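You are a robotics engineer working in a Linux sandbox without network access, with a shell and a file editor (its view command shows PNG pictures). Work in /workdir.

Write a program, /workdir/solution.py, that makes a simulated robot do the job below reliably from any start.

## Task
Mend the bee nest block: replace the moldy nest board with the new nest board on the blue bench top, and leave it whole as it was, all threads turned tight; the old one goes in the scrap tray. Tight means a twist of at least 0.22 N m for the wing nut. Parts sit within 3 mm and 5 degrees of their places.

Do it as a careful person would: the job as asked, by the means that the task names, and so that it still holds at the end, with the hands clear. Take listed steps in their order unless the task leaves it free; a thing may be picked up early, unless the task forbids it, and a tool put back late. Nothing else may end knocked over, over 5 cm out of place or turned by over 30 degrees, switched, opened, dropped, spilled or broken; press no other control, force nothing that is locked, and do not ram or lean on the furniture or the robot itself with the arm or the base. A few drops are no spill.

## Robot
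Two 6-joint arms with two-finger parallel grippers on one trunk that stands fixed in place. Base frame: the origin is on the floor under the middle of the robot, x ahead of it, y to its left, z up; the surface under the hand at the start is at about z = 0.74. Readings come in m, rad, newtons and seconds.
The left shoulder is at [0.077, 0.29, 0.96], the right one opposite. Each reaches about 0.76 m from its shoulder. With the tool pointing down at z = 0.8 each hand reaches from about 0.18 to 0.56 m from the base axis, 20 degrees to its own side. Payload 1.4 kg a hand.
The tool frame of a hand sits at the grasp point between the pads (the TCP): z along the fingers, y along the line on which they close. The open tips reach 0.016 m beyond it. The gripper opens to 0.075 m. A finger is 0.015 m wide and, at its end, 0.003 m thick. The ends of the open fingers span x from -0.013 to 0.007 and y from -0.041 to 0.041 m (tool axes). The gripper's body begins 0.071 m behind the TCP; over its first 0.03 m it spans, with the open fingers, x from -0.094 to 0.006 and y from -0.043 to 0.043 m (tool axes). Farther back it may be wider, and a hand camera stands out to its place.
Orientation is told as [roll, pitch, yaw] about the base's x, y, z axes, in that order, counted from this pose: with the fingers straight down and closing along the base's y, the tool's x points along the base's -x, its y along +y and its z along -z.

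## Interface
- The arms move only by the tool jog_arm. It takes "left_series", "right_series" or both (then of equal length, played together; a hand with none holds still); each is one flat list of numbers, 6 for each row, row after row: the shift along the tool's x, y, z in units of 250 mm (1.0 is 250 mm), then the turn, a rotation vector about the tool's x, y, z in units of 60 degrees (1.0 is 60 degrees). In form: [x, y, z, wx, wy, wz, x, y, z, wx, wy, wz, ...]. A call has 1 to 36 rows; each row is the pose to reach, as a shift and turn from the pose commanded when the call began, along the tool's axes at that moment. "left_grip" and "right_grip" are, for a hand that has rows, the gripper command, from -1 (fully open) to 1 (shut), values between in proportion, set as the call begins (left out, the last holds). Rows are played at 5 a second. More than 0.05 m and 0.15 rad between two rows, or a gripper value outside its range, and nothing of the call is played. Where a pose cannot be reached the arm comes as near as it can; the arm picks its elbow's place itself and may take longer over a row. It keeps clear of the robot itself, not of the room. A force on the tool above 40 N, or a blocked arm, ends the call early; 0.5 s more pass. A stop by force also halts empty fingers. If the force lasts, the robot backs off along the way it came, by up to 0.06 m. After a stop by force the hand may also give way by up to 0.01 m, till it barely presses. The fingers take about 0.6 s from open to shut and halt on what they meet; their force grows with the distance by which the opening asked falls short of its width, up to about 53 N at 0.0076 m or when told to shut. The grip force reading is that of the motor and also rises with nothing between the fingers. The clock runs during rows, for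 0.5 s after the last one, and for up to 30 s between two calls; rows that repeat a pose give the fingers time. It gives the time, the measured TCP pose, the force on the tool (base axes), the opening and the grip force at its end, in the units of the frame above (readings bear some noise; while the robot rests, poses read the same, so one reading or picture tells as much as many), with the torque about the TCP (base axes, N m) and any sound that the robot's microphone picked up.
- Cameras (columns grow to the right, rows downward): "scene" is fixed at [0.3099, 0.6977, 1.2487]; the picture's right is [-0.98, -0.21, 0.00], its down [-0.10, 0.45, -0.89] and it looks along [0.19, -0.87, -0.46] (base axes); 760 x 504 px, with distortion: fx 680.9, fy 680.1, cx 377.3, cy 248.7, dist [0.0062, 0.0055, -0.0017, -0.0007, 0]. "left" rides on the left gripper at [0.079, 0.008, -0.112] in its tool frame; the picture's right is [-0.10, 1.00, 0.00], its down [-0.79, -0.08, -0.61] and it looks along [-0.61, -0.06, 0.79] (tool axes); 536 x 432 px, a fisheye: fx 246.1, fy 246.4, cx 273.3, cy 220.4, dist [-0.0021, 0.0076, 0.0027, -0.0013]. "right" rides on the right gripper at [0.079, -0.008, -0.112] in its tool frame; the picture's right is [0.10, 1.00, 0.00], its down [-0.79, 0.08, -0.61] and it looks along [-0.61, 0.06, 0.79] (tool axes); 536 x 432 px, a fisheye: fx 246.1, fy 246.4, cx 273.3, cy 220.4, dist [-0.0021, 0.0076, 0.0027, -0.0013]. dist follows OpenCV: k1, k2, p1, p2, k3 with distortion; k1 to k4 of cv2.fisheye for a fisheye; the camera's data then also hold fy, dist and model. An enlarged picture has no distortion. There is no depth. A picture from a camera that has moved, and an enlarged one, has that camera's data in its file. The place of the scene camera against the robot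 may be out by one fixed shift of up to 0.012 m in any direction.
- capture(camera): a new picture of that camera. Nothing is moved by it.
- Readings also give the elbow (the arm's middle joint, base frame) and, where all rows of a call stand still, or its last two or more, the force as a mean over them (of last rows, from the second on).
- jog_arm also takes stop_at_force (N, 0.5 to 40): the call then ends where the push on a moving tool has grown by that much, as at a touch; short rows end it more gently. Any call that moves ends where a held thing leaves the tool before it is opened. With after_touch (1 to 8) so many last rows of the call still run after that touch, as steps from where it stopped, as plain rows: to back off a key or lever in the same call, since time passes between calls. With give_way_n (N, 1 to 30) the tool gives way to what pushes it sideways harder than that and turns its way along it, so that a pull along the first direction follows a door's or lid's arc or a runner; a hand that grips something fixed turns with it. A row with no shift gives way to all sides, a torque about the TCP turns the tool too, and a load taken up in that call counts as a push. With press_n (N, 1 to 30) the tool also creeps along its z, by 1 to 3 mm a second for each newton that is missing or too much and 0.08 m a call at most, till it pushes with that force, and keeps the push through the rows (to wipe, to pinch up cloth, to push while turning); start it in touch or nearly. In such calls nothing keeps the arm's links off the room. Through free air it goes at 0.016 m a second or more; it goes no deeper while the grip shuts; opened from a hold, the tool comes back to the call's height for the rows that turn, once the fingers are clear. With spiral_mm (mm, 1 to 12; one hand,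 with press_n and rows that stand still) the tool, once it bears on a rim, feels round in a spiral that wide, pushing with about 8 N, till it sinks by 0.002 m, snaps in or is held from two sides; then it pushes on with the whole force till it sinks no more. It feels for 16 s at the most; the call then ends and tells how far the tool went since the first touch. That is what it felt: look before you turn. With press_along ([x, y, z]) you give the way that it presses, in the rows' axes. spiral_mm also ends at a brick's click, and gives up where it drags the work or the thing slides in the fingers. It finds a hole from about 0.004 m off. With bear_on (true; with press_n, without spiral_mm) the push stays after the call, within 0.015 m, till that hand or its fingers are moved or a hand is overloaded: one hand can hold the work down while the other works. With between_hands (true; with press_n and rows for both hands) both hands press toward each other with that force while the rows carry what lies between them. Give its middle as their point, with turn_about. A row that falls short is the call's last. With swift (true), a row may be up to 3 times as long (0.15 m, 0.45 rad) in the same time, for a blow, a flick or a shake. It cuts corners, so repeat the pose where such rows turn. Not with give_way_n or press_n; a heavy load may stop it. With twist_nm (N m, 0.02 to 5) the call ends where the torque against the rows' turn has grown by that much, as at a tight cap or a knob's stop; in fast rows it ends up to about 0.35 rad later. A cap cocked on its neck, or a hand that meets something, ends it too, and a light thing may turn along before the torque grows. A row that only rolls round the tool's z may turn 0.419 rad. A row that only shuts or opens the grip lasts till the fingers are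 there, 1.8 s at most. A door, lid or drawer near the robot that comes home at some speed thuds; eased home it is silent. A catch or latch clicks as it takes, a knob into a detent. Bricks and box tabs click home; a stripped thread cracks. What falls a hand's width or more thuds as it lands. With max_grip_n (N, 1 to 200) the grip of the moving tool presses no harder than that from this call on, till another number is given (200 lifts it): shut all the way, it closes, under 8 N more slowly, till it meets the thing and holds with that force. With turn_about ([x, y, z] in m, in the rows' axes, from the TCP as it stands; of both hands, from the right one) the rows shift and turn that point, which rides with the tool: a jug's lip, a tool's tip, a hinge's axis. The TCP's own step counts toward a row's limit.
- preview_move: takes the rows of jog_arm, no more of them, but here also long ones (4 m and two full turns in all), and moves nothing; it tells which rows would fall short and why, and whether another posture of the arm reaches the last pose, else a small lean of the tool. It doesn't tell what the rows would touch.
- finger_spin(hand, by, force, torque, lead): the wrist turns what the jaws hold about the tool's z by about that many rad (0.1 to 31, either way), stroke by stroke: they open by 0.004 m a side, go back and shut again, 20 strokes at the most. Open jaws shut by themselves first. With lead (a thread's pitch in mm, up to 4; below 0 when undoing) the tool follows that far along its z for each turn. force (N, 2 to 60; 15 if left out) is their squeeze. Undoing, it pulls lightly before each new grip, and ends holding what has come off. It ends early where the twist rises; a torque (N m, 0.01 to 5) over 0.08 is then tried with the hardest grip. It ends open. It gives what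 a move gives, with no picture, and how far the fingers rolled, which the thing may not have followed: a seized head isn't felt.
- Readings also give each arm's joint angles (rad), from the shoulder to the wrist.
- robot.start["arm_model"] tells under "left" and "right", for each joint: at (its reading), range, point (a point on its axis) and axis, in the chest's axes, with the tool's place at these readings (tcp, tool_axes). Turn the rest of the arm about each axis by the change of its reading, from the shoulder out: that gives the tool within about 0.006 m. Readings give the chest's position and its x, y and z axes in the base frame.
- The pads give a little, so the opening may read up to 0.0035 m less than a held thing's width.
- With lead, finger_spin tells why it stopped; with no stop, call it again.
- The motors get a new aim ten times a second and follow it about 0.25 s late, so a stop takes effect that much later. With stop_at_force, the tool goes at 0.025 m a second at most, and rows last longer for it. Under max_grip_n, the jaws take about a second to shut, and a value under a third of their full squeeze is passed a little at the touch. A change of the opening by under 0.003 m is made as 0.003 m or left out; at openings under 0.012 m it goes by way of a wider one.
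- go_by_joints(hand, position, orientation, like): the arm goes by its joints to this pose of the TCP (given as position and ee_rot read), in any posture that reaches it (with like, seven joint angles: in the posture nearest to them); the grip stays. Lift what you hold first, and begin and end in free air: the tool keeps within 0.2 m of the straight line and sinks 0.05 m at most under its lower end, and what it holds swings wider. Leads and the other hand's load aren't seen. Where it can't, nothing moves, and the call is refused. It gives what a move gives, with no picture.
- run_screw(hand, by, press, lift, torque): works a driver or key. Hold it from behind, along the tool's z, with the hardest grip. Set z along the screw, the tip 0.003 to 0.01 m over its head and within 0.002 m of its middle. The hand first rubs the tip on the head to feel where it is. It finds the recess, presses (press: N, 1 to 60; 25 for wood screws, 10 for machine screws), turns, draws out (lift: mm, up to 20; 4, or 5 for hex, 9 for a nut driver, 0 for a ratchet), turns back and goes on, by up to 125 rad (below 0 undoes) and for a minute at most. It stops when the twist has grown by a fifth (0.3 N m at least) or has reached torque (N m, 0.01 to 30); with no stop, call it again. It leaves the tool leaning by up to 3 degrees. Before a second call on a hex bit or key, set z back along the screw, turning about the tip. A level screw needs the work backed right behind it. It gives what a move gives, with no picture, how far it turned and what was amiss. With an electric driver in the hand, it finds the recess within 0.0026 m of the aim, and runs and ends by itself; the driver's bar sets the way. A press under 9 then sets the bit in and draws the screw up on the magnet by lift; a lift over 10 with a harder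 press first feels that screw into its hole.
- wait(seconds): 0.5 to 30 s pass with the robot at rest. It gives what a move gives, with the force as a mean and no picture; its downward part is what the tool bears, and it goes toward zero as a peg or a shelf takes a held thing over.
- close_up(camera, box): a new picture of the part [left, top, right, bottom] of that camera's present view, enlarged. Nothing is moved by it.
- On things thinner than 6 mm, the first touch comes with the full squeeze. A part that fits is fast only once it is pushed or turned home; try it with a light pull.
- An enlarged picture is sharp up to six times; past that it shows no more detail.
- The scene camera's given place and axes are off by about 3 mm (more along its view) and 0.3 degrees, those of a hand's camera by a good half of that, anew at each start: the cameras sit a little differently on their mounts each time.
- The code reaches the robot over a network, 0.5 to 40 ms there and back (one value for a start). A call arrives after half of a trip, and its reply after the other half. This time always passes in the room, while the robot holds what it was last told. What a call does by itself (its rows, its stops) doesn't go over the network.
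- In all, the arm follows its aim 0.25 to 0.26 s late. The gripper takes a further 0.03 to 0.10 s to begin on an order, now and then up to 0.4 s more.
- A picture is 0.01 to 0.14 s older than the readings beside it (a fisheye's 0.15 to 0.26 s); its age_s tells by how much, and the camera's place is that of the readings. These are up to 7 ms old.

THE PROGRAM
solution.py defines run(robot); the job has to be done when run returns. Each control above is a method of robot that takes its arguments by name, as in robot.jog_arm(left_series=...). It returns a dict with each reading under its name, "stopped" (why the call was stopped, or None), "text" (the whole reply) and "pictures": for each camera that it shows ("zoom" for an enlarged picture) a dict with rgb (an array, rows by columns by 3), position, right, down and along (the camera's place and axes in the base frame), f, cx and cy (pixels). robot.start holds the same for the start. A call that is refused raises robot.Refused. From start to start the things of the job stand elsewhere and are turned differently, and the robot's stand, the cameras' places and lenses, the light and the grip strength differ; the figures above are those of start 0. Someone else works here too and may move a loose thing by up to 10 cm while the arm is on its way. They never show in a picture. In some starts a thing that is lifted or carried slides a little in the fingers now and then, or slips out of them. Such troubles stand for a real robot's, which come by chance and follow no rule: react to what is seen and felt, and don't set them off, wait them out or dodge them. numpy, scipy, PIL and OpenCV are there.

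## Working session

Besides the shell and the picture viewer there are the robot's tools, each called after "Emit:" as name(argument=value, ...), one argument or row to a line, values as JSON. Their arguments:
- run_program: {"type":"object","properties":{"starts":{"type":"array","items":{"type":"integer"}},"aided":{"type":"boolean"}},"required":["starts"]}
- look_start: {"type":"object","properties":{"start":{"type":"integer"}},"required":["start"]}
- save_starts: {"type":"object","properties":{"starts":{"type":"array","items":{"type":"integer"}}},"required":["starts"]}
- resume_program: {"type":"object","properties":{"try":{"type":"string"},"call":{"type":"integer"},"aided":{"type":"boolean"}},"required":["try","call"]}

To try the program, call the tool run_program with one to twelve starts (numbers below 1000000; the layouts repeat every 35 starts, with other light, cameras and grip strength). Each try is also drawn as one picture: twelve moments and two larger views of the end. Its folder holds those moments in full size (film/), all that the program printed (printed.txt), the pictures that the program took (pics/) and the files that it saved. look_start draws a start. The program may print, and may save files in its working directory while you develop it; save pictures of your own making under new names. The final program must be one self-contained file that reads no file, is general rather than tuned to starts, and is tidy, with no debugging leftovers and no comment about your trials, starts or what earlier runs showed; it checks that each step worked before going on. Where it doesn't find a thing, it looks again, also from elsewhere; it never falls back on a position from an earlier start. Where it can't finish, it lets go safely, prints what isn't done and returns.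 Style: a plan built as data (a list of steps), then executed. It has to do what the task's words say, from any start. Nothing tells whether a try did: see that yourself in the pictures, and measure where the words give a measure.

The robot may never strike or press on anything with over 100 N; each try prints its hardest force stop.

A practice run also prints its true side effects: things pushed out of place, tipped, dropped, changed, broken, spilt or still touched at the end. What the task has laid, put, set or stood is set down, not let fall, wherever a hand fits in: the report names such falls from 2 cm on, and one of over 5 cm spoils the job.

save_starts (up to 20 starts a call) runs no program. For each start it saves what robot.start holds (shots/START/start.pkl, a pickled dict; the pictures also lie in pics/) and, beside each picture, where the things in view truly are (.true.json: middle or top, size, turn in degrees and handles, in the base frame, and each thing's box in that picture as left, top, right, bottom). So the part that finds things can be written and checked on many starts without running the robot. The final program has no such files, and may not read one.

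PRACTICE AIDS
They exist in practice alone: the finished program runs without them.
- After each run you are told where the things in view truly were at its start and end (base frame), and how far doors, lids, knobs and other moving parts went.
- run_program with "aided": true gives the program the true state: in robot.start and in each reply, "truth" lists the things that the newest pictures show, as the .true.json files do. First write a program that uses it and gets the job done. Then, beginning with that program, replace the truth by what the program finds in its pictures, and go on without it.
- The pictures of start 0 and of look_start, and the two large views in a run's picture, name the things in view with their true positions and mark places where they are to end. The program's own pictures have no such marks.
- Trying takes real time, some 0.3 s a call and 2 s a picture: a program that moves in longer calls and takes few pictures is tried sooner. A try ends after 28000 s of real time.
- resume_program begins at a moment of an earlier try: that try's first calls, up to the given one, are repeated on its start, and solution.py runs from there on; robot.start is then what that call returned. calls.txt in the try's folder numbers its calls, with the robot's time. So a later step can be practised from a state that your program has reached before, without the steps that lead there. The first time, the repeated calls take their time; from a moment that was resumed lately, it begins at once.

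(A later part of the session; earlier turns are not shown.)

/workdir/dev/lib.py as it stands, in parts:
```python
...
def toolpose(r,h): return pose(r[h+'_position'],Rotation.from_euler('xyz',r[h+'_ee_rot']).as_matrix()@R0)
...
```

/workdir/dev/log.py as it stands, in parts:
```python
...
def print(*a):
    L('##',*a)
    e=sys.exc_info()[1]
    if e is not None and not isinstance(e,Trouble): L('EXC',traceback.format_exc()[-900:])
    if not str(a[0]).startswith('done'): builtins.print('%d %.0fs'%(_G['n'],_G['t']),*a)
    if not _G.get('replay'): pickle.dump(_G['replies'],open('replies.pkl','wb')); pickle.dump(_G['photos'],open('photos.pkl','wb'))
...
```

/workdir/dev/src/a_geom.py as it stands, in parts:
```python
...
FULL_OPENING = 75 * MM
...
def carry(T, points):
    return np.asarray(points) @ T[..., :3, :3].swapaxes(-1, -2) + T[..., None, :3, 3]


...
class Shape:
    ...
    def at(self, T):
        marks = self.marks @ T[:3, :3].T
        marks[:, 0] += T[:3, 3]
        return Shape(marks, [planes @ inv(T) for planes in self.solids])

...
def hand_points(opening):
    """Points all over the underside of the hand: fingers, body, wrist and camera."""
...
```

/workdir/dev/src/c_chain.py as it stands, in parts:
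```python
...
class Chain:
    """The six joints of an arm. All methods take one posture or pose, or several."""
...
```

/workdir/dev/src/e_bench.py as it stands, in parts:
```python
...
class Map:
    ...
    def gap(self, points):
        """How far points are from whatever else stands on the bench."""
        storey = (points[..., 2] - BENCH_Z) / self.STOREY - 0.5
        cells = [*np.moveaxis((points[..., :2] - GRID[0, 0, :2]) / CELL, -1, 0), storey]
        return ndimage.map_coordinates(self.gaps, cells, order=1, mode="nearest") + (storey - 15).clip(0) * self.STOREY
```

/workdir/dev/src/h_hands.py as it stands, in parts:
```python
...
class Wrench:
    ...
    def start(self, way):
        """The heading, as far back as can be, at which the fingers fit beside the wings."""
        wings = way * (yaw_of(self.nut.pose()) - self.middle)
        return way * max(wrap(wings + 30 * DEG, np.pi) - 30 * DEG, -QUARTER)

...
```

```bash
cd /workdir/runs; F='grep -v "fit wing.*FAILED\|fit the block\|spot? the block"'; awk '$1>=128 && $1<=176' 019_start0/log.txt | eval $F | cut -c1-190; python3 - <<'E'
import pickle
R=pickle.load(open('/workdir/runs/019_start0/replies.pkl','rb')); print(R[175][2]['text'][:900])
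E
```

```text
 128  222.8     line l go [ -0.6   0.7 -18.8] err [-0.4  0.2 -0.4  3.4  1.8  0.6]
 129  222.8    fit wing nut 1 l q 0.60 n 150 d [ 0.1 -1.   0.4  3.8  9.2  0.8] sd [0.4 0.1 0.5 4.2 4.4 1.8] 
 129  222.8    learn s 0 (360.3 121.9 740.0 | 40.3 t0.0) TRUE d[ 2.7  6.1 -0.5] yaw 1 tilt 0 
 130  224.9     line l go [  1.   -0.9 -21.5] err [-0.2  0.3 -0.2  2.6  1.4 -0.3]
 131  224.9    fit wing nut 1 l q 0.56 n 152 d [-0.1 -0.4 -0.1  3.1 10.7 -0.4] sd [0.3 0.1 0.4 3.8 3.8 1.6] 
 131  224.9    learn s 0 (360.4 121.7 740.0 | 40.3 t0.0) TRUE d[ 2.6  6.3 -0.5] yaw 1 tilt 0 
 132  226.3     grip 0 -> 11.7 F 53.2 moved [ 0.   0.   0.   0.3 -0.3 -0. ]
 133  228.5     line l go [ 0.  0. 35.] err [ 0.1 -0.1  0.1 -0.8 -1.4  0. ]
 134  228.5    fit wing nut 1 l q 0.65 n 135 d [-0.1  0.2  0.   6.5  9.9  0.4] sd [0.3 0.1 0.3 4.4 4.  1.6] 
 134  228.5   held wing nut 1 moved [-0.1  0.2  0.   6.5  9.9  0.4] w 11.7 (359.9 122.3 775.1 | 40.3 t0.6) TRUE d[3.  5.7 0.4] yaw 1 tilt 0
 135  230.7   travel l (367.8 114.8 812.7 | 43.9 t154.0) err [ 0.8 -0.2 -0.2 -7.  -4.6  0.2]
 136  232.0     grip 75 -> 74.7 F 0.1 moved [ 0.   0.   0.   0.3 -0.2 -0.3]
 137  234.1     line l go [ 0.  0. 30.] err [ 0.4 -0.4 -0.7 -1.4 -1.8 -0.1]
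 137  234.1 DROPPED (361.4 119.3 824.2 | 40.0 t24.4) [('wing nut', array([427., -14., 862.]), -30.0, 0), ('wing nut', array([347., 147., 746.]), -148.0, 117)]
 137  234.1 ## done: drop
 137  234.1  spot wing nut 1 1.00 left grasp (2.1 -0.2 19.6 | -0.1 t170.6) (360.0 120.0 740.0 | 40.0 t0.0)
 138  237.5   travel l (360.4 122.3 798.2 | 39.8 t170.5) err [-1.4  1.  -1.4 -2.2  1.9 -1.7]
 138  237.5 ## trying to pick up again: wing nut 1 is not in the fingers
 139  238.5  lose wing nut 1 (358.6 121.1 778.6 | 39.9 t0.1) -> (358.6 121.1 740.0 | 39.9 t0.0) 
 140  242.2     line l go [  0.    0.  121.8] err [-0.1  0.1 -0.  -0.9 -1.1 -1.4]
 143  243.1    learn s 2 (452.3 27.8 740.0 | 58.7 t0.0) TRUE d[ 4.7  8.2 -0.5] yaw 1 tilt 0 
 149  243.1    fit wing nut 1~ l q 0.71 n 109 d [   1.7   -5.3    0.7   44.7 -246.5  546.7] sd [ 0.4  0.5  1.2 15.6 14.1  6.8] 
 149  243.1    learn s 0 (346.7 138.2 740.0 | -58.5 t0.0) TRUE d[ 0.3  8.8 -0.5] yaw 0 tilt 117 
 149  243.1  spot? wing nut 1 left True (346.7 138.2 740.0 | -58.5 t0.0) TRUE d[ 0.3  8.8 -0.5] yaw 0 tilt 117
 149  243.1  transfer wing nut 1 -0.41 left grasp (-10.7 0.0 17.9 | 180.0 t146.0) (361.6 130.6 747.7 | 100.0 t80.0)
 149  243.1  spot wing nut 1 0.13 left grasp (-5.9 0.0 19.9 | 180.0 t171.0) (340.0 140.0 740.0 | 0.0 t0.0)
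 150  271.9   travel l (342.8 144.6 799.1 | 121.2 t171.2) err [-0.8  1.4 -0.8  1.1  3.8 -6.3]
 151  271.9    fit wing nut 1~ l q 0.55 n 138 d [   1.6    0.3    2.2  -25.5 -343.8   -9.7] sd [ 0.1  0.2  0.4 24.4 10.6  6. ] 
 151  271.9    learn s 2 (347.3 137.1 740.0 | -59.0 t0.0) TRUE d[-0.3  9.9 -0.5] yaw 1 tilt 117 
 152  273.8     line l go [  2.   -2.8 -16.8] err [ 0.3  1.1 -0.   3.   0.5  7.3]
 154  273.8    fit wing nut 1~ l q 0.57 n 156 d [  -0.8    0.2    1.4   19.6 -258.6   10.8] sd [ 0.1  0.2  0.3 21.2 11.4  6.8] 
 154  273.8    learn s 1 (347.2 137.6 740.0 | -58.4 t0.0) TRUE d[-0.2  9.4 -0.5] yaw 0 tilt 117 
 155  275.9     line l go [ -0.4  -0.6 -21.9] err [-0.5 -0.5 -0.  -3.   4.1 -0.4]
 156  275.9    fit wing nut 1~ l q 0.61 n 152 d [  -0.3   -0.3    0.4   -7.1 -230.1   -6.1] sd [ 0.1  0.1  0.2 16.3  6.6  7.5] 
 156  275.9    learn s 0 (347.0 137.6 740.0 | -58.6 t0.0) TRUE d[ 0.   9.4 -0.5] yaw 1 tilt 117 
 157  277.6     dip 6.0 went [-1.8  1.2 -3.3  6.3  9.   0.2]
 158  278.9     grip 0 -> 32.7 F 53.0 moved [ 0.1  0.1  0.   0.7 -0.5  0.1]
 159  281.0     line l go [ 0.  0. 35.] err [ 0.6 -0.1 -0.2  0.9 -0.3  0.2]
 159  281.0   held wing nut 1 moved [-0.  0.  0. -0.  0.  0.] w 32.7 (346.4 136.8 774.8 | -58.6 t0.1) TRUE d[ 0.6  8.2 -0.3] yaw 2 tilt 116
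 160  284.0   travel l (334.1 139.6 797.2 | -179.8 t171.1) err [ 1.7 -0.5  0.6 -4.3 -7.2 -2.8]
 160  284.0   held wing nut 1 moved [-0.  0.  0. -0.  0.  0.] w 32.7 (341.8 139.4 780.7 | -0.2 t0.5) TRUE d[-0.8  5.6 -0.2] yaw 1 tilt 117
 161  285.7     line l go [ -1.7   0.5 -18.6] err [-0.5 -0.4 -0.5 -0.1  1.2 -0.3]
 162  287.2     line l go [  0.5   0.4 -15.5] err [-0.5 -0.1  0.3  0.2  1.4 -1.1]
 163  289.3     line l go [  0.5   0.1 -10.3] err [-0.8  0.4  2.7  1.3  3.2 -0.3]
 165  291.6     grip 75 -> 75.0 F 0.1 moved [  0.4  -2.    0.7 -10.5  -0.8  -1.2]
 166  293.7     line l go [ 0.  0. 40.] err [0.  0.1 0.  1.8 2.  0.1]
 167  293.7    fit wing nut 1~ l q 0.61 n 128 d [  -0.1    0.     1.9  -44.2 -367.4   -8.2] sd [ 0.1  0.2  0.5 23.   9.3  5.3] 
 167  293.7    learn s 1 (339.4 140.4 740.0 | -0.5 t0.0) TRUE d[-1.4  6.6 -0.5] yaw 1 tilt 117 
 167  293.7  transfer wing nut 1 0.08 right grasp (-9.7 0.0 17.2 | -0.0 t140.0) (349.5 140.0 747.7 | 180.0 t80.0)
 169  304.4   travel r (326.5 141.2 798.1 | -0.1 t140.0) err [-3.2  0.6  0.9  0.7  0.8  6.4]
 171  304.4    fit wing nut 1~ r q 0.30 n 102 d [   2.5    4.8    4.2  -31.2 -234.2    0. ] sd [ 0.1  0.2  0.6 27.1 10.8  5.4] 
 171  304.4    learn s 2 (342.0 144.4 740.0 | -0.4 t0.0) TRUE d[-4.   2.6 -0.5] yaw 1 tilt 117 
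 172  306.4     line r go [  5.9   3.8 -17.1] err [-0.3 -0.4  0.5 -4.5  0.3 -1.2]
 174  306.4    fit wing nut 1~ r q 0.35 n 107 d [  -0.8    0.     1.9    1.6 -258.    19.2] sd [ 0.1  0.1  0.5 17.  10.7  4.4] 
 174  306.4    learn s 1 (341.5 144.3 740.0 | 0.7 t0.0) TRUE d[-3.5  2.7 -0.5] yaw 0 tilt 117 
 175  307.6 ## trying to pick up again: the right arm stopped short: out of reach
t: 307.6
left_position: [0.1969, 0.4199, 1.0046]
left_ee_rot: [-0.023, -0.007, 0.564]
left_force: [0.0, 0.6, -1.3]
left_wrist_torque: [0.03, 0.02, 0.04]
left_width: 0.075
left_gripper_force: 0.1
left_joint angles: [-0.705, -0.176, 0.0, 1.887, 1.428, 1.548, -0.141]
left_elbow: [0.0401, 0.2829, 1.22]
right_position: [0.3259, 0.1581, 0.779]
right_ee_rot: [-0.009, 0.691, -3.096]
right_force: [-1.0, -1.1, 1.3]
right_wrist_torque: [-0.05, 0.01, -0.01]
right_width: 0.075
right_gripper_force: 0.1
right_joint angles: [1.297, 1.016, 0.0, 1.424, 0.438, 2.218, -1.981]
right_elbow: [0.1259, -0.065, 1.0991]
right hand out of reach, approached as far as the arm can: row 2 (row 2: the arm would meet the robot's body; short by 0.007 m and 0.0 rad)
right joints allow a turn about the tool's z of: [4.189, 0.0]
chest position: [0.0001, -0.0001, 0.96]
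chest axes: [[1.0, 0.0, 0.0], [0.0, 1.0, 0.0], [0.0, 0.0,
```

```bash
cd /workdir/runs; F='grep -v "fit wing.*FAILED\|fit the block\|spot? the block"'; awk '$1>=167 && $1<=345' 019_start14/log.txt | eval $F | grep -v "line l\|fit wing" | cut -c1-170 | head -120
```

```text
 167  282.3   travel l (400.4 199.0 799.1 | -140.1 t170.2) err [ 1.4 -0.2  0.2 -0.1 -2.5 -3.2]
 167  282.3 ## trying to pick up again: wing nut 1 is not in the fingers
 168  283.2  lose wing nut 1 (400.7 200.0 779.8 | 39.8 t0.1) -> (400.7 200.0 740.0 | 39.8 t0.0) 
 172  287.8    learn s 23 (479.2 77.9 740.0 | 55.1 t0.0) TRUE d[ 1.8  6.1 -0.5] yaw 1 tilt 0 
 180  287.8  spot? wing nut 1 left False  
 181  297.5   travel l (297.9 170.0 1002.7 | -180.0 t162.5) err [ 1.4  0.   1.2 -1.1 -8.3 -0.2]
 183  297.5    learn s 3 (480.1 77.7 740.0 | 55.1 t0.0) TRUE d[ 0.9  6.3 -0.5] yaw 1 tilt 0 
 191  297.5  spot? wing nut 1 left False  
 192  307.1   travel l (265.8 339.2 1002.1 | -159.9 t162.4) err [ -0.9   0.4   0.6   2.1 -10.6   1.1]
 194  307.1    learn s 3 (480.3 78.0 740.0 | 55.1 t0.0) TRUE d[ 0.7  6.  -0.5] yaw 1 tilt 0 
 200  307.1    learn s 1 (385.3 215.3 740.0 | -38.4 t0.0) TRUE d[-0.3  6.7 -0.5] yaw 2 tilt 90 
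 200  307.1  spot? wing nut 1 left True (385.3 215.3 740.0 | -38.4 t0.0) TRUE d[-0.3  6.7 -0.5] yaw 2 tilt 90
 200  307.1  transfer wing nut 1 -0.41 left grasp (-10.7 0.0 17.9 | 180.0 t146.0) (384.7 208.2 747.7 | -120.0 t80.0)
 200  307.1  spot wing nut 1 0.13 left grasp (-5.9 0.0 19.9 | 180.0 t171.0) (380.0 220.0 740.0 | 40.0 t0.0)
 201  322.3   travel l (379.8 220.4 799.0 | 141.9 t171.5) err [-0.9  1.4 -0.9  4.2  7.   4.9]
 202  322.3    learn s 2 (383.4 215.0 740.0 | -38.5 t0.0) TRUE d[ 1.6  7.  -0.5] yaw 2 tilt 90 
 204  324.2    learn s 1 (383.5 214.9 740.0 | -38.6 t0.0) TRUE d[ 1.5  7.1 -0.5] yaw 3 tilt 90 
 206  326.2    learn s 1 (383.7 214.9 740.0 | -38.7 t0.0) TRUE d[ 1.3  7.1 -0.5] yaw 3 tilt 90 
 208  329.4     dip 6.0 went [-2.2  0.5 -3.3  2.9 10.5 -0.3]
 209  330.7     grip 0 -> 32.6 F 55.3 moved [-0.  -0.3  0.   0.  -0.2 -1.1]
 210  332.8   held wing nut 1 moved [ 0.  0.  0. -0. -0.  0.] w 32.6 (381.8 214.2 773.7 | -38.7 t0.3) TRUE d[1.2 5.8 0.8] yaw 3 tilt 91
 211  336.3   travel l (374.2 215.2 796.6 | -140.2 t171.7) err [ 0.1  0.1 -0.1 -1.1  1.6 -2.4]
 211  336.3   held wing nut 1 moved [ 0.  0.  0. -0. -0.  0.] w 32.6 (380.1 220.1 779.8 | 39.9 t0.1) TRUE d[-0.1  5.9  0.7] yaw 2 tilt 91
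 216  343.9     grip 75 -> 74.6 F 0.0 moved [  4.   -2.8   1.2 -14.1 -13.3   1.6]
 218  346.0    learn s 1 (380.8 220.2 740.0 | 40.8 t0.0) TRUE d[ 0.2  5.8 -0.5] yaw 2 tilt 90 
 218  346.0  transfer wing nut 1 0.08 left grasp (-9.7 0.0 17.2 | -0.0 t140.0) (389.5 220.0 747.7 | 180.0 t80.0)
 219  351.5   travel l (373.1 213.2 796.6 | 40.8 t140.0) err [-0.3 -0.6 -0.6  0.8  1.7  0.8]
 220  351.5    learn s 1 (382.1 221.5 740.0 | 40.7 t0.0) TRUE d[-1.1  4.5 -0.5] yaw 2 tilt 90 
 222  353.4    learn s 2 (382.7 221.6 740.0 | 40.7 t0.0) TRUE d[-1.7  4.4 -0.5] yaw 2 tilt 90 
 224  355.4    learn s 1 (382.0 221.8 740.0 | 40.7 t0.0) TRUE d[-1.   4.2 -0.5] yaw 2 tilt 90 
 229  363.1     dip 6.0 went [ 0.1  0.4  0.2  3.8 -1.7  0.5]
 230  364.4     grip 0 -> 1.7 F 55.5 moved [  4.1   1.1   6.3  21.3 -29.5   5.1]
 230  364.4 ## trying to pick up again: the fingers missed wing nut 1
 232  366.6     grip 75 -> 74.6 F 0.0 moved [ 0.  -0.1  0.  -0.2 -0.2 -0.1]
 236  371.7    learn s 1 (480.1 76.8 740.0 | 54.8 t0.0) TRUE d[ 0.9  7.2 -0.5] yaw 1 tilt 0 
 244  371.7  spot? wing nut 1 left False  
 245  381.7   travel l (295.5 169.3 1002.8 | 180.0 t162.8) err [-1.  -0.7  1.3 -0.5 -4.3 -0.3]
 247  381.7    learn s 1 (480.5 76.6 740.0 | 54.9 t0.0) TRUE d[ 0.5  7.4 -0.5] yaw 1 tilt 0 
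 255  381.7  spot? wing nut 1 left False  
 256  391.3   travel l (266.4 338.0 1003.6 | -160.0 t162.6) err [-0.3 -0.8  2.1  0.3 -7.   0.2]
 258  391.3    learn s 3 (480.5 77.1 740.0 | 54.9 t0.0) TRUE d[ 0.5  6.9 -0.5] yaw 1 tilt 0 
 265  391.3    learn s 0 (401.0 231.8 740.0 | 40.5 t0.0) TRUE d[-1.   5.2 -0.5] yaw 1 tilt 0 
 265  391.3  spot? wing nut 1 left True (401.0 231.8 740.0 | 40.5 t0.0) TRUE d[-1.   5.2 -0.5] yaw 1 tilt 0
 265  391.3 ## done: pick up again
 265  391.3 RESULT (401.0 231.8 740.0 | 40.5 t0.0) TRUE d[-1.   5.2 -0.5] yaw 1 tilt 0
 265  391.3  spot wing nut 1 0.98 left grasp (-2.1 0.0 19.8 | 180.0 t170.0) (400.0 220.0 740.0 | 20.0 t0.0)
 266  401.2   travel l (400.7 231.4 798.8 | -139.8 t170.0) err [ 1.3  0.9 -1.   2.5  1.1 -3.4]
 267  401.2    learn s 0 (399.9 231.2 740.0 | 40.3 t0.0) TRUE d[ 0.1  5.8 -0.5] yaw 1 tilt 0 
 269  403.0    learn s 0 (400.0 230.9 740.0 | 40.3 t0.0) TRUE d[-0.   6.1 -0.5] yaw 1 tilt 0 
 271  405.0    learn s 0 (400.2 231.0 740.0 | 40.3 t0.0) TRUE d[-0.2  6.  -0.5] yaw 1 tilt 0 
 272  406.5     grip 0 -> 11.8 F 55.5 moved [-0.  -0.  -0.3 -0.2 -0.9 -0.1]
 274  408.6   held wing nut 1 moved [ 0.1  0.   0.9 -6.  -7.4  0.5] w 11.8 (399.4 232.0 774.6 | 40.4 t0.3) TRUE d[-0.3  6.1 -0.1] yaw 1 tilt 0
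 275  410.8   travel l (403.0 221.4 825.2 | -159.8 t169.7) err [-1.3  0.1 -0.4 -2.2  2.   5.5]
 276  412.1     grip 75 -> 74.9 F 0.1 moved [ 0.1  0.1  0.   0.2 -0.3  0. ]
 277  414.2 DROPPED (397.3 220.4 836.0 | 20.3 t20.3) [('wing nut', array([449.,  36., 862.]), -34.0, 0), ('wing nut', array([403., 228., 749.]), 21.0, 0)]
 277  414.2 ## done: drop
 277  414.2  spot wing nut 1 1.00 left grasp (-2.1 -0.2 18.9 | 179.9 t170.2) (400.0 220.0 740.0 | 20.0 t0.0)
 278  416.7   travel l (399.2 218.0 799.0 | -160.1 t170.2) err [ 1.1 -1.1  0.1 -3.   0.2  1. ]
 278  416.7 ## trying to pick up again: wing nut 1 is not in the fingers
 279  417.6  lose wing nut 1 (401.1 218.8 780.1 | 20.0 t0.2) -> (401.1 218.8 740.0 | 20.0 t0.0) 
 283  422.3    learn s 0 (480.0 76.3 740.0 | 54.8 t0.0) TRUE d[ 1.   7.7 -0.5] yaw 1 tilt 0 
 284  422.3    learn s 0 (403.4 220.8 740.0 | 20.0 t0.0) TRUE d[-0.4  7.2 -0.5] yaw 1 tilt 0 
 284  422.3  spot? wing nut 1 left True (403.4 220.8 740.0 | 20.0 t0.0) TRUE d[-0.4  7.2 -0.5] yaw 1 tilt 0
 284  422.3 ## done: pick up again
 284  422.3 RESULT (403.4 220.8 740.0 | 20.0 t0.0) TRUE d[-0.4  7.2 -0.5] yaw 1 tilt 0
 284  422.3  spot wing nut 1 0.99 left grasp (-2.1 0.0 19.8 | 180.0 t170.0) (400.0 220.0 740.0 | 0.0 t0.0)
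 285  427.1   travel l (401.0 220.0 800.2 | -159.9 t169.9) err [-0.4 -0.2  0.4  0.9 -1.8  0.9]
 286  427.1    learn s 0 (403.5 221.1 740.0 | 20.3 t0.0) TRUE d[-0.5  6.9 -0.5] yaw 1 tilt 0 
 288  429.0    learn s 0 (403.6 221.3 740.0 | 20.3 t0.0) TRUE d[-0.6  6.7 -0.5] yaw 1 tilt 0 
 290  431.0    learn s 0 (403.5 221.6 740.0 | 20.3 t0.0) TRUE d[-0.5  6.4 -0.5] yaw 1 tilt 0 
 291  432.4     grip 0 -> 11.8 F 55.1 moved [ 0.2 -0.1 -0.  -0.4 -0.7 -0.1]
 293  434.6   held wing nut 1 moved [  0.3   0.1   1.1  -3.9 -11.4   0.6] w 11.8 (403.6 221.3 774.8 | 20.3 t0.7) TRUE d[-0.5  5.7 -0.3] yaw 1 tilt 0
 294  436.6   travel l (398.4 220.3 796.9 | 180.0 t170.7) err [-0.1  0.5  0.3 -3.3  1.8 -0.9]
 295  437.9     grip 75 -> 74.9 F 0.2 moved [ 0.2  0.   0.4  0.5  0.2 -0.1]
 296  440.0 DROPPED (399.5 220.4 809.7 | -0.1 t0.2) [('wing nut', array([449.,  36., 862.]), -34.0, 0), ('wing nut', array([400., 226., 749.]), 1.0, 0)]
 296  440.0 ## done: drop
 296  440.0  spot wing nut 1 1.00 left grasp (-1.4 -0.1 18.3 | 180.0 t170.6) (400.0 220.0 740.0 | 20.0 t0.0)
 297  442.4   travel l (398.4 220.2 797.1 | -160.2 t170.6) err [-0.3  0.8 -1.1  1.  -0.8 -2.3]
 297  442.4 ## trying to pick up again: wing nut 1 is not in the fingers
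 298  443.3  lose wing nut 1 (399.7 220.8 778.9 | 19.9 t0.1) -> (399.7 220.8 740.0 | 19.9 t0.0) 
 302  448.0    learn s 0 (480.1 76.4 740.0 | 54.8 t0.0) TRUE d[ 0.9  7.6 -0.5] yaw 1 tilt 0 
 303  448.0    learn s 0 (400.0 219.5 740.0 | -0.3 t0.0) TRUE d[-0.   6.5 -0.5] yaw 1 tilt 0 
 303  448.0  spot? wing nut 1 left True (400.0 219.5 740.0 | -0.3 t0.0) TRUE d[-0.   6.5 -0.5] yaw 1 tilt 0
 303  448.0 ## done: pick up again
 303  448.0 RESULT (400.0 219.5 740.0 | -0.3 t0.0) TRUE d[-0.   6.5 -0.5] yaw 1 tilt 0
 303  448.0  spot wing nut 1 0.98 left grasp (-2.1 0.0 19.8 | 180.0 t170.0) (400.0 220.0 740.0 | 0.0 t0.0)
 304  452.6   travel l (398.4 218.2 800.6 | 179.7 t170.0) err [ 0.4 -1.3  0.7  1.1  0.7 -0.1]
 305  452.6    learn s 0 (400.1 219.8 740.0 | -0.2 t0.0) TRUE d[-0.1  6.2 -0.5] yaw 1 tilt 0 
 307  454.4    learn s 0 (400.3 219.6 740.0 | -0.2 t0.0) TRUE d[-0.3  6.4 -0.5] yaw 1 tilt 0 
 309  456.4    learn s 0 (400.3 219.7 740.0 | -0.2 t0.0) TRUE d[-0.3  6.3 -0.5] yaw 1 tilt 0 
 310  457.9     grip 0 -> 11.8 F 54.5 moved [ 0.3  0.5 -0.1 -0.3 -0.8  1. ]
 312  460.0   held wing nut 1 moved [  0.1   0.1   0.8  -3.3 -10.8  -1.2] w 11.8 (401.0 221.0 774.9 | -0.2 t0.6) TRUE d[0.1 6.  0.6] yaw 1 tilt 0
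 313  462.2   travel l (402.5 211.9 821.3 | 179.5 t154.3) err [-0.4  0.  -0.2 -1.4 -1.9  1.2]
 314  463.5     grip 75 -> 74.6 F 0.1 moved [-1.4  1.9  1.  12.5  7.3 -1.5]
 315  465.6 DROPPED (398.4 222.7 835.2 | 3.6 t30.1) [('wing nut', array([452.,  30., 862.]), -39.0, 0), ('wing nut', array([412., 283., 746.]), 89.0, 90)]
 315  465.6 ## done: drop
 315  465.6  spot wing nut 1 1.00 left grasp (-1.9 -0.2 19.0 | -179.9 t170.7) (400.0 220.0 740.0 | 20.0 t0.0)
 316  468.7   travel l (398.2 219.7 798.3 | -159.8 t170.4) err [-0.1  0.5 -0.7  2.9 -3.7  1.5]
 316  468.7 ## trying to pick up again: wing nut 1 is not in the fingers
 317  469.7  lose wing nut 1 (400.2 220.6 779.7 | 20.1 t0.3) -> (400.2 220.6 740.0 | 20.1 t0.0) 
 321  474.3    learn s 31 (485.3 69.5 740.0 | 50.7 t0.0) TRUE d[ 2.7  5.5 -0.5] yaw 0 tilt 0 
 329  474.3    learn s 1 (411.0 276.2 740.0 | 179.8 t0.0) TRUE d[ 1.   6.8 -0.5] yaw -1 tilt 90 
 329  474.3  spot? wing nut 1 left True (411.0 276.2 740.0 | 179.8 t0.0) TRUE d[ 1.   6.8 -0.5] yaw -1 tilt 90
 329  474.3  transfer wing nut 1 -1.00 left grasp (-7.1 0.0 19.6 | -0.0 t165.0) (388.9 236.8 747.7 | 160.0 t80.0)
 329  474.3  spot wing nut 1 0.05 left grasp (-2.1 0.0 19.9 | -0.0 t171.0) (400.0 240.0 740.0 | 60.0 t0.0)
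 330  485.6   travel l (410.7 276.6 797.7 | 179.8 t171.3) err [-2.4  0.5 -2.2  1.   5.9  0.5]
 331  485.6    learn s 1 (411.9 276.1 740.0 | 179.7 t0.0) TRUE d[ 0.1  6.9 -0.5] yaw -1 tilt 90 
 333  487.4    learn s 1 (412.0 276.0 740.0 | 179.7 t0.0) TRUE d[ 0.   7.  -0.5] yaw -1 tilt 90 
 335  489.5    learn s 1 (411.8 275.9 740.0 | 179.8 t0.0) TRUE d[ 0.2  7.1 -0.5] yaw -1 tilt 90 
 340  497.2     dip 6.0 went [0.1 0.2 0.4 1.3 9.  0.2]
 341  498.5     grip 0 -> 13.2 F 55.8 moved [  4.5   1.7   6.1  11.  -13.8   1.9]
 341  498.5 ## trying to pick up again: the fingers missed wing nut 1
 343  500.8     grip 75 -> 74.9 F 0.1 moved [ 1.  -0.2  0.8 -0.8 -2.  -0.2]
```

```bash
cd /workdir/dev; cat > a.py <<'E'
from rep import *
def links(ch,q):
    T=np.eye(4); P=[]
    for k,screw in enumerate(ch.screws):
        P.append(T[:3,:3]@ch.points[k]+T[:3,3]); a=q[k]-ch.at[k]
        T=T@(np.eye(4)+np.sin(a)*screw+(1-np.cos(a))*(screw@screw))
    P.append((T@ch.tool)[:3,3]); return np.array(P)
def near(P):
    S=np.vstack([np.linspace(a,b,10) for a,b in zip(P[2:],P[3:])]); k=np.linalg.norm(S[:,:2],axis=1).argmin(); return np.linalg.norm(S[k,:2]),S[k]
np.set_printoptions(precision=3)
for d in sorted(glob.glob('/workdir/runs/01[4-9]_*')):
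    if not os.path.exists(d+'/replies.pkl'): continue
    R=pickle.load(open(d+'/replies.pkl','rb')); ch={s:Chain(R[0][2],s) for s in('left','right')}; best=(9,); seen=0; sw=0
    for k,(n,a,r) in enumerate(R):
        if isinstance(r,str) or 'left_joint angles' not in r: continue
        for s in ch:
            if s+'_series' in a:
                q=np.delete(r[s+'_joint angles'],2); P=links(ch[s],q); m=near(P)
                if 'out of reach' in r['text']:
                    seen+=1
                    if seen<3: print(d[-11:],k,s,q,[l for l in r['text'].split('\n') if 'out of reach' in l][0][55:],m,'\n',P[2:].round(3).tolist())
                elif m[0]<best[0]: best=(m[0],m[1],s,k)
                sw=max(sw,abs(q[0]))
    print(d[-11:],'min %.3f'%best[0],best[1:],'swing %.2f'%sw)
E
python3 a.py; ls /workdir/start0/pics
```

```text
/015_start0 min 0.272 (array([ 0.212, -0.171,  1.154]), 'right', 224) swing 0.71
/015_start1 min 0.207 (array([0.182, 0.098, 1.137]), 'left', 218) swing 1.02
/015_start4 min 0.169 (array([0.162, 0.05 , 1.045]), 'left', 371) swing 1.18
/015_start5 min 0.249 (array([0.229, 0.098, 1.061]), 'left', 325) swing 0.88
/016_start0 min 0.237 (array([0.183, 0.151, 1.239]), 'left', 18) swing 0.88
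/016_start1 min 0.234 (array([ 0.184, -0.145,  1.234]), 'right', 36) swing 0.90
016_start10 min 0.231 (array([ 0.181, -0.144,  1.232]), 'right', 39) swing 0.91
016_start11 min 0.237 (array([ 0.184, -0.149,  1.231]), 'right', 36) swing 0.88
/016_start2 min 0.236 (array([0.181, 0.152, 1.242]), 'left', 18) swing 0.89
/016_start3 min 0.235 (array([ 0.184, -0.147,  1.234]), 'right', 39) swing 0.89
/016_start4 min 0.232 (array([0.184, 0.142, 1.005]), 'left', 39) swing 0.89
/016_start5 min 0.239 (array([0.184, 0.153, 1.24 ]), 'left', 20) swing 0.87
/016_start6 min 0.236 (array([0.182, 0.15 , 1.239]), 'left', 18) swing 0.89
/016_start7 min 0.236 (array([0.181, 0.151, 1.239]), 'left', 18) swing 0.89
/016_start8 min 0.233 (array([ 0.183, -0.144,  1.234]), 'right', 35) swing 0.90
/016_start9 min 0.236 (array([ 0.181, -0.151,  1.237]), 'right', 35) swing 0.89
/017_start0 min 0.235 (array([ 0.184, -0.146,  1.232]), 'right', 498) swing 0.89
/017_start1 min 0.207 (array([0.177, 0.107, 1.132]), 'left', 615) swing 1.02
017_start11 min 0.250 (array([0.183, 0.17 , 1.164]), 'left', 357) swing 0.81
017_start14 min 0.242 (array([0.21 , 0.121, 1.116]), 'left', 594) swing 0.88
017_start16 min 0.260 (array([0.208, 0.155, 1.146]), 'left', 724) swing 0.77
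017_start21 min 0.196 (array([0.177, 0.084, 1.132]), 'left', 568) swing 1.07
017_start25 min 0.264 (array([0.223, 0.142, 1.124]), 'left', 416) swing 0.77
017_start26 min 0.272 (array([ 0.225, -0.153,  1.132]), 'right', 236) swing 0.73
017_start30 min 0.242 (array([ 0.187, -0.153,  1.162]), 'right', 265) swing 0.86
017_start33 min 0.242 (array([0.208, 0.124, 1.12 ]), 'left', 199) swing 0.87
/017_start4 min 0.231 (array([ 0.179, -0.145,  1.158]), 'right', 416) swing 0.91
/017_start7 min 0.228 (array([0.182, 0.137, 1.16 ]), 'left', 362) swing 0.93
/018_start0 min 0.275 (array([0.171, 0.215, 1.195]), 'left', 160) swing 0.70
/018_start1 min 0.287 (array([ 0.04 , -0.284,  1.22 ]), 'right', 2) swing 0.69
018_start11 min 0.285 (array([ 0.038, -0.283,  1.22 ]), 'right', 137) swing 0.68
018_start14 min 0.274 (array([ 0.23 , -0.15 ,  1.124]), 'right', 41) swing 0.72
/018_start4 min 0.220 (array([ 0.187, -0.116,  1.128]), 'right', 110) swing 0.96
/018_start7 min 0.278 (array([0.217, 0.173, 1.151]), 'left', 36) swing 0.72
/019_start0 175 right [ 1.297  1.016  1.424  0.438  2.218 -1.981] an: row 2 (row 2: the arm would meet the robot's body; short by 0.007 m and 0.0 rad) (np.float64(0.13905478850840433), array([ 0.132, -0.043,  1.083])) 
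 [[0.126, -0.065, 1.099], [0.181, 0.132, 0.951], [0.197, 0.187, 0.89], [0.209, 0.151, 0.852], [0.326, 0.158, 0.779]]
/019_start0 186 right [ 1.297  1.004  1.47   0.374  2.211 -2.026] an: row 3 (row 3: the arm would meet the robot's body; short by 0.008 m and 0.0 rad) (np.float64(0.13916405275036864), array([ 0.132, -0.045,  1.085])) 
 [[0.126, -0.066, 1.102], [0.179, 0.125, 0.947], [0.195, 0.182, 0.887], [0.208, 0.148, 0.849], [0.325, 0.159, 0.776]]
/019_start0 min 0.135 (array([ 0.132, -0.028,  1.081]), 'right', 169) swing 1.31
/019_start1 min 0.286 (array([ 0.039, -0.284,  1.22 ]), 'right', 159) swing 0.69
019_start11 min 0.286 (array([ 0.039, -0.283,  1.22 ]), 'right', 143) swing 0.68
019_start14 min 0.269 (array([0.172, 0.206, 1.192]), 'left', 219) swing 0.73
/019_start4 164 left [0.778 0.538 2.091 0.358 1.642 0.866] n: row 6 (row 6: the arm would meet the robot's body; short by 0.003 m and 0.0 rad) (np.float64(0.2557477420668085), array([0.184, 0.178, 1.166])) 
 [[0.17, 0.191, 1.187], [0.293, 0.07, 1.003], [0.329, 0.035, 0.936], [0.307, 0.06, 0.895], [0.285, 0.048, 0.759]]
/019_start4 177 left [ 1.117  0.232  2.323  0.351  2.026 -1.016] n: row 14 (row 14: the arm would meet the robot's body; short by 0.007 m and 0.244 rad) (np.float64(0.18528518391737286), array([0.168, 0.079, 1.065])) 
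 [[0.095, 0.227, 1.217], [0.177, 0.061, 1.046], [0.201, 0.011, 0.983], [0.201, 0.045, 0.943], [0.284, 0.084, 0.84]]
/019_start4 min 0.152 (array([0.144, 0.051, 1.06 ]), 'left', 204) swing 1.25
/019_start7 min 0.184 (array([0.164, 0.084, 1.097]), 'left', 263) swing 1.12
000_left.json
000_left.png
000_right.json
000_right.png
000_scene.json
000_scene.png
```

View /workdir/start0/pics/000_scene.png

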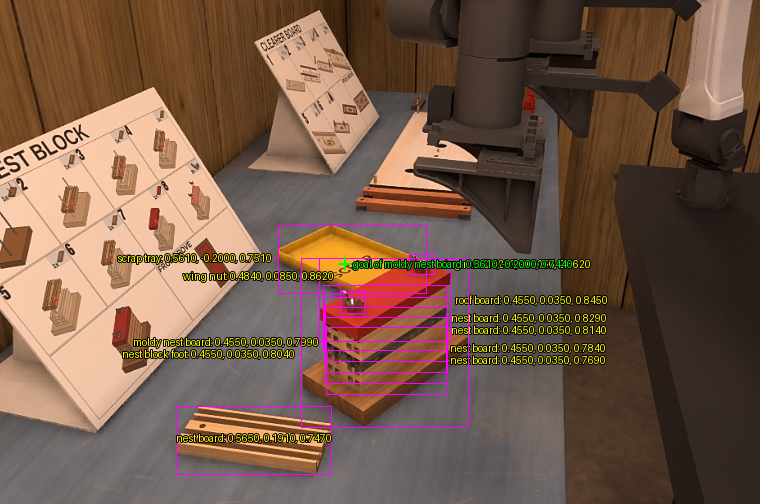

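```bash
cd /workdir/dev; cat > a.py <<'E'
from rep import *
np.set_printoptions(precision=3)
d=json.load(open('/workdir/start0/pics/000_scene.json')); print({k:v for k,v in d.items() if k in('position','f','cx','cy')})
A=np.array([d['right'],d['down'],d['along']]).T; p=np.array(d['position'])
ray=lambda u,v:A@[(u-d['cx'])/d['f'],(v-d['cy'])/d['f'],1]
r=ray(704,202); t=(-0.29-p[1])/r[1]; print('base',p+t*r); z=(p+t*r)[2]
for uv in((616,165),(655,330),(700,500)):
    r=ray(*uv); print(uv,p+r*(z-p[2])/r[2])
st=pickle.load(open('/workdir/shots/0/start.pkl','rb')); print(Chain(st,'left').points)
hp=hand_points(FULL_OPENING)
for name,ks in(('019_start0',(175,186,197)),('019_start4',(164,177,182))):
    R=pickle.load(open(f'/workdir/runs/{name}/replies.pkl','rb'))
    for k in ks:
        n,a,r=R[k]; s='left' if 'left_series' in a else 'right'; P=carry(toolpose(r,s),hp); gap=np.linalg.norm(np.maximum(P[:,[0,2]]-[0.15,z],0),axis=1); j=gap.argsort()[:2]
        print(name,k,gap[j],P[j].tolist(),hp[j].tolist())
for d in sorted(glob.glob('/workdir/runs/01[5-8]_*')):
    R=pickle.load(open(d+'/replies.pkl','rb')); best=(9,)
    for k,(n,a,r) in enumerate(R):
        for s in('left','right'):
            if s+'_series' in a and not isinstance(r,str):
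                P=carry(toolpose(r,s),hp); gap=np.linalg.norm(np.maximum(P[:,[0,2]]-[0.15,z],0),axis=1); j=gap.argmin()
                if gap[j]<best[0]: best=(gap[j],k,P[j],hp[j])
    if best[0]<.07: print(d[-11:],best)
E
python3 a.py
```

```text
{'position': [0.3099, 0.6977, 1.2487], 'f': 680.9, 'cx': 377.3, 'cy': 248.7}
base [ 0.041 -0.29   0.851]
(616, 165) [ 0.152 -0.421  0.851]
(655, 330) [0.156 0.069 0.851]
(700, 500) [0.154 0.295 0.851]
[[0.06  0.3   0.919]
 [0.077 0.29  0.96 ]
 [0.135 0.256 1.216]
 [0.351 0.13  1.241]
 [0.386 0.11  1.167]
 [0.352 0.13  1.132]]
019_start0 175 [0.014 0.016] [[0.1636466490365226, 0.19957609309510518, 0.8157910831953722], [0.1662118864917016, 0.14964314497690606, 0.8154443137852694]] [[-0.1, -0.05, -0.13], [-0.1, 0.0, -0.13]]
019_start0 186 [0.011 0.016] [[0.16135680090200225, 0.19432287900565887, 0.8124666502573361], [0.16570178455900642, 0.14451350099984064, 0.8120832709492357]] [[-0.1, -0.05, -0.13], [-0.1, 0.0, -0.13]]
019_start0 197 [0.011 0.015] [[0.1609423254639143, 0.1941764815605161, 0.8138571907258086], [0.16496458403031317, 0.14434143929986334, 0.8133186752627187]] [[-0.1, -0.05, -0.13], [-0.1, 0.0, -0.13]]
019_start4 164 [0.005 0.011] [[0.15330632604992858, 0.04354603487087401, 0.8546564877436004], [0.1598891476538427, 0.06546198613609404, 0.8552913989191306]] [[0.11485111570629969, 0.0, -0.11501488842937004], [0.10616036847575795, 0.02116036847575795, -0.1158839631524242]]
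019_start4 177 [0.023 0.026] [[0.17250783909661985, 0.044922257769716034, 0.8456579361341536], [0.17592045851275123, 0.026117794280434148, 0.8497805786848616]] [[-0.08, -0.0635, -0.06], [-0.094, -0.05, -0.062]]
019_start4 182 [0.026 0.027] [[0.16744209506844684, 0.037426694113440295, 0.8708891358536062], [0.16938295114782523, 0.056836099869489023, 0.8695632226301248]] [[-0.094, -0.05, -0.062], [-0.08, -0.0635, -0.06]]
/015_start1 (np.float64(0.04209579280978262), 221, array([ 0.192, -0.075,  0.839]), array([-0.08 , -0.064, -0.06 ]))
/015_start4 (np.float64(0.025523094002659313), 215, array([ 0.176, -0.062,  0.835]), array([-0.08 ,  0.064, -0.06 ]))
/017_start1 (np.float64(0.02817366377991251), 615, array([ 0.178, -0.047,  0.834]), array([-0.08 , -0.064, -0.06 ]))
017_start11 (np.float64(0.04016042037956072), 534, array([ 0.187, -0.04 ,  0.866]), array([ 0.106,  0.021, -0.116]))
017_start21 (np.float64(0.030886614473524837), 576, array([ 0.181, -0.095,  0.836]), array([-0.08 , -0.064, -0.06 ]))
017_start30 (np.float64(0.03683516126401795), 646, array([ 0.187, -0.277,  0.831]), array([ 0.106,  0.021, -0.116]))
/017_start4 (np.float64(0.04876069964830079), 207, array([ 0.199, -0.01 ,  0.841]), array([-0.08 ,  0.064, -0.06 ]))
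/017_start7 (np.float64(0.04722019034006025), 450, array([ 0.197, -0.002,  0.831]), array([-0.08 , -0.064, -0.06 ]))
/018_start0 (np.float64(0.06747606050908393), 229, array([0.217, 0.301, 0.856]), array([ 0.106, -0.021, -0.116]))
/018_start4 (np.float64(0.02408579529121028), 184, array([0.174, 0.066, 0.854]), array([ 0.115,  0.   , -0.115]))
```

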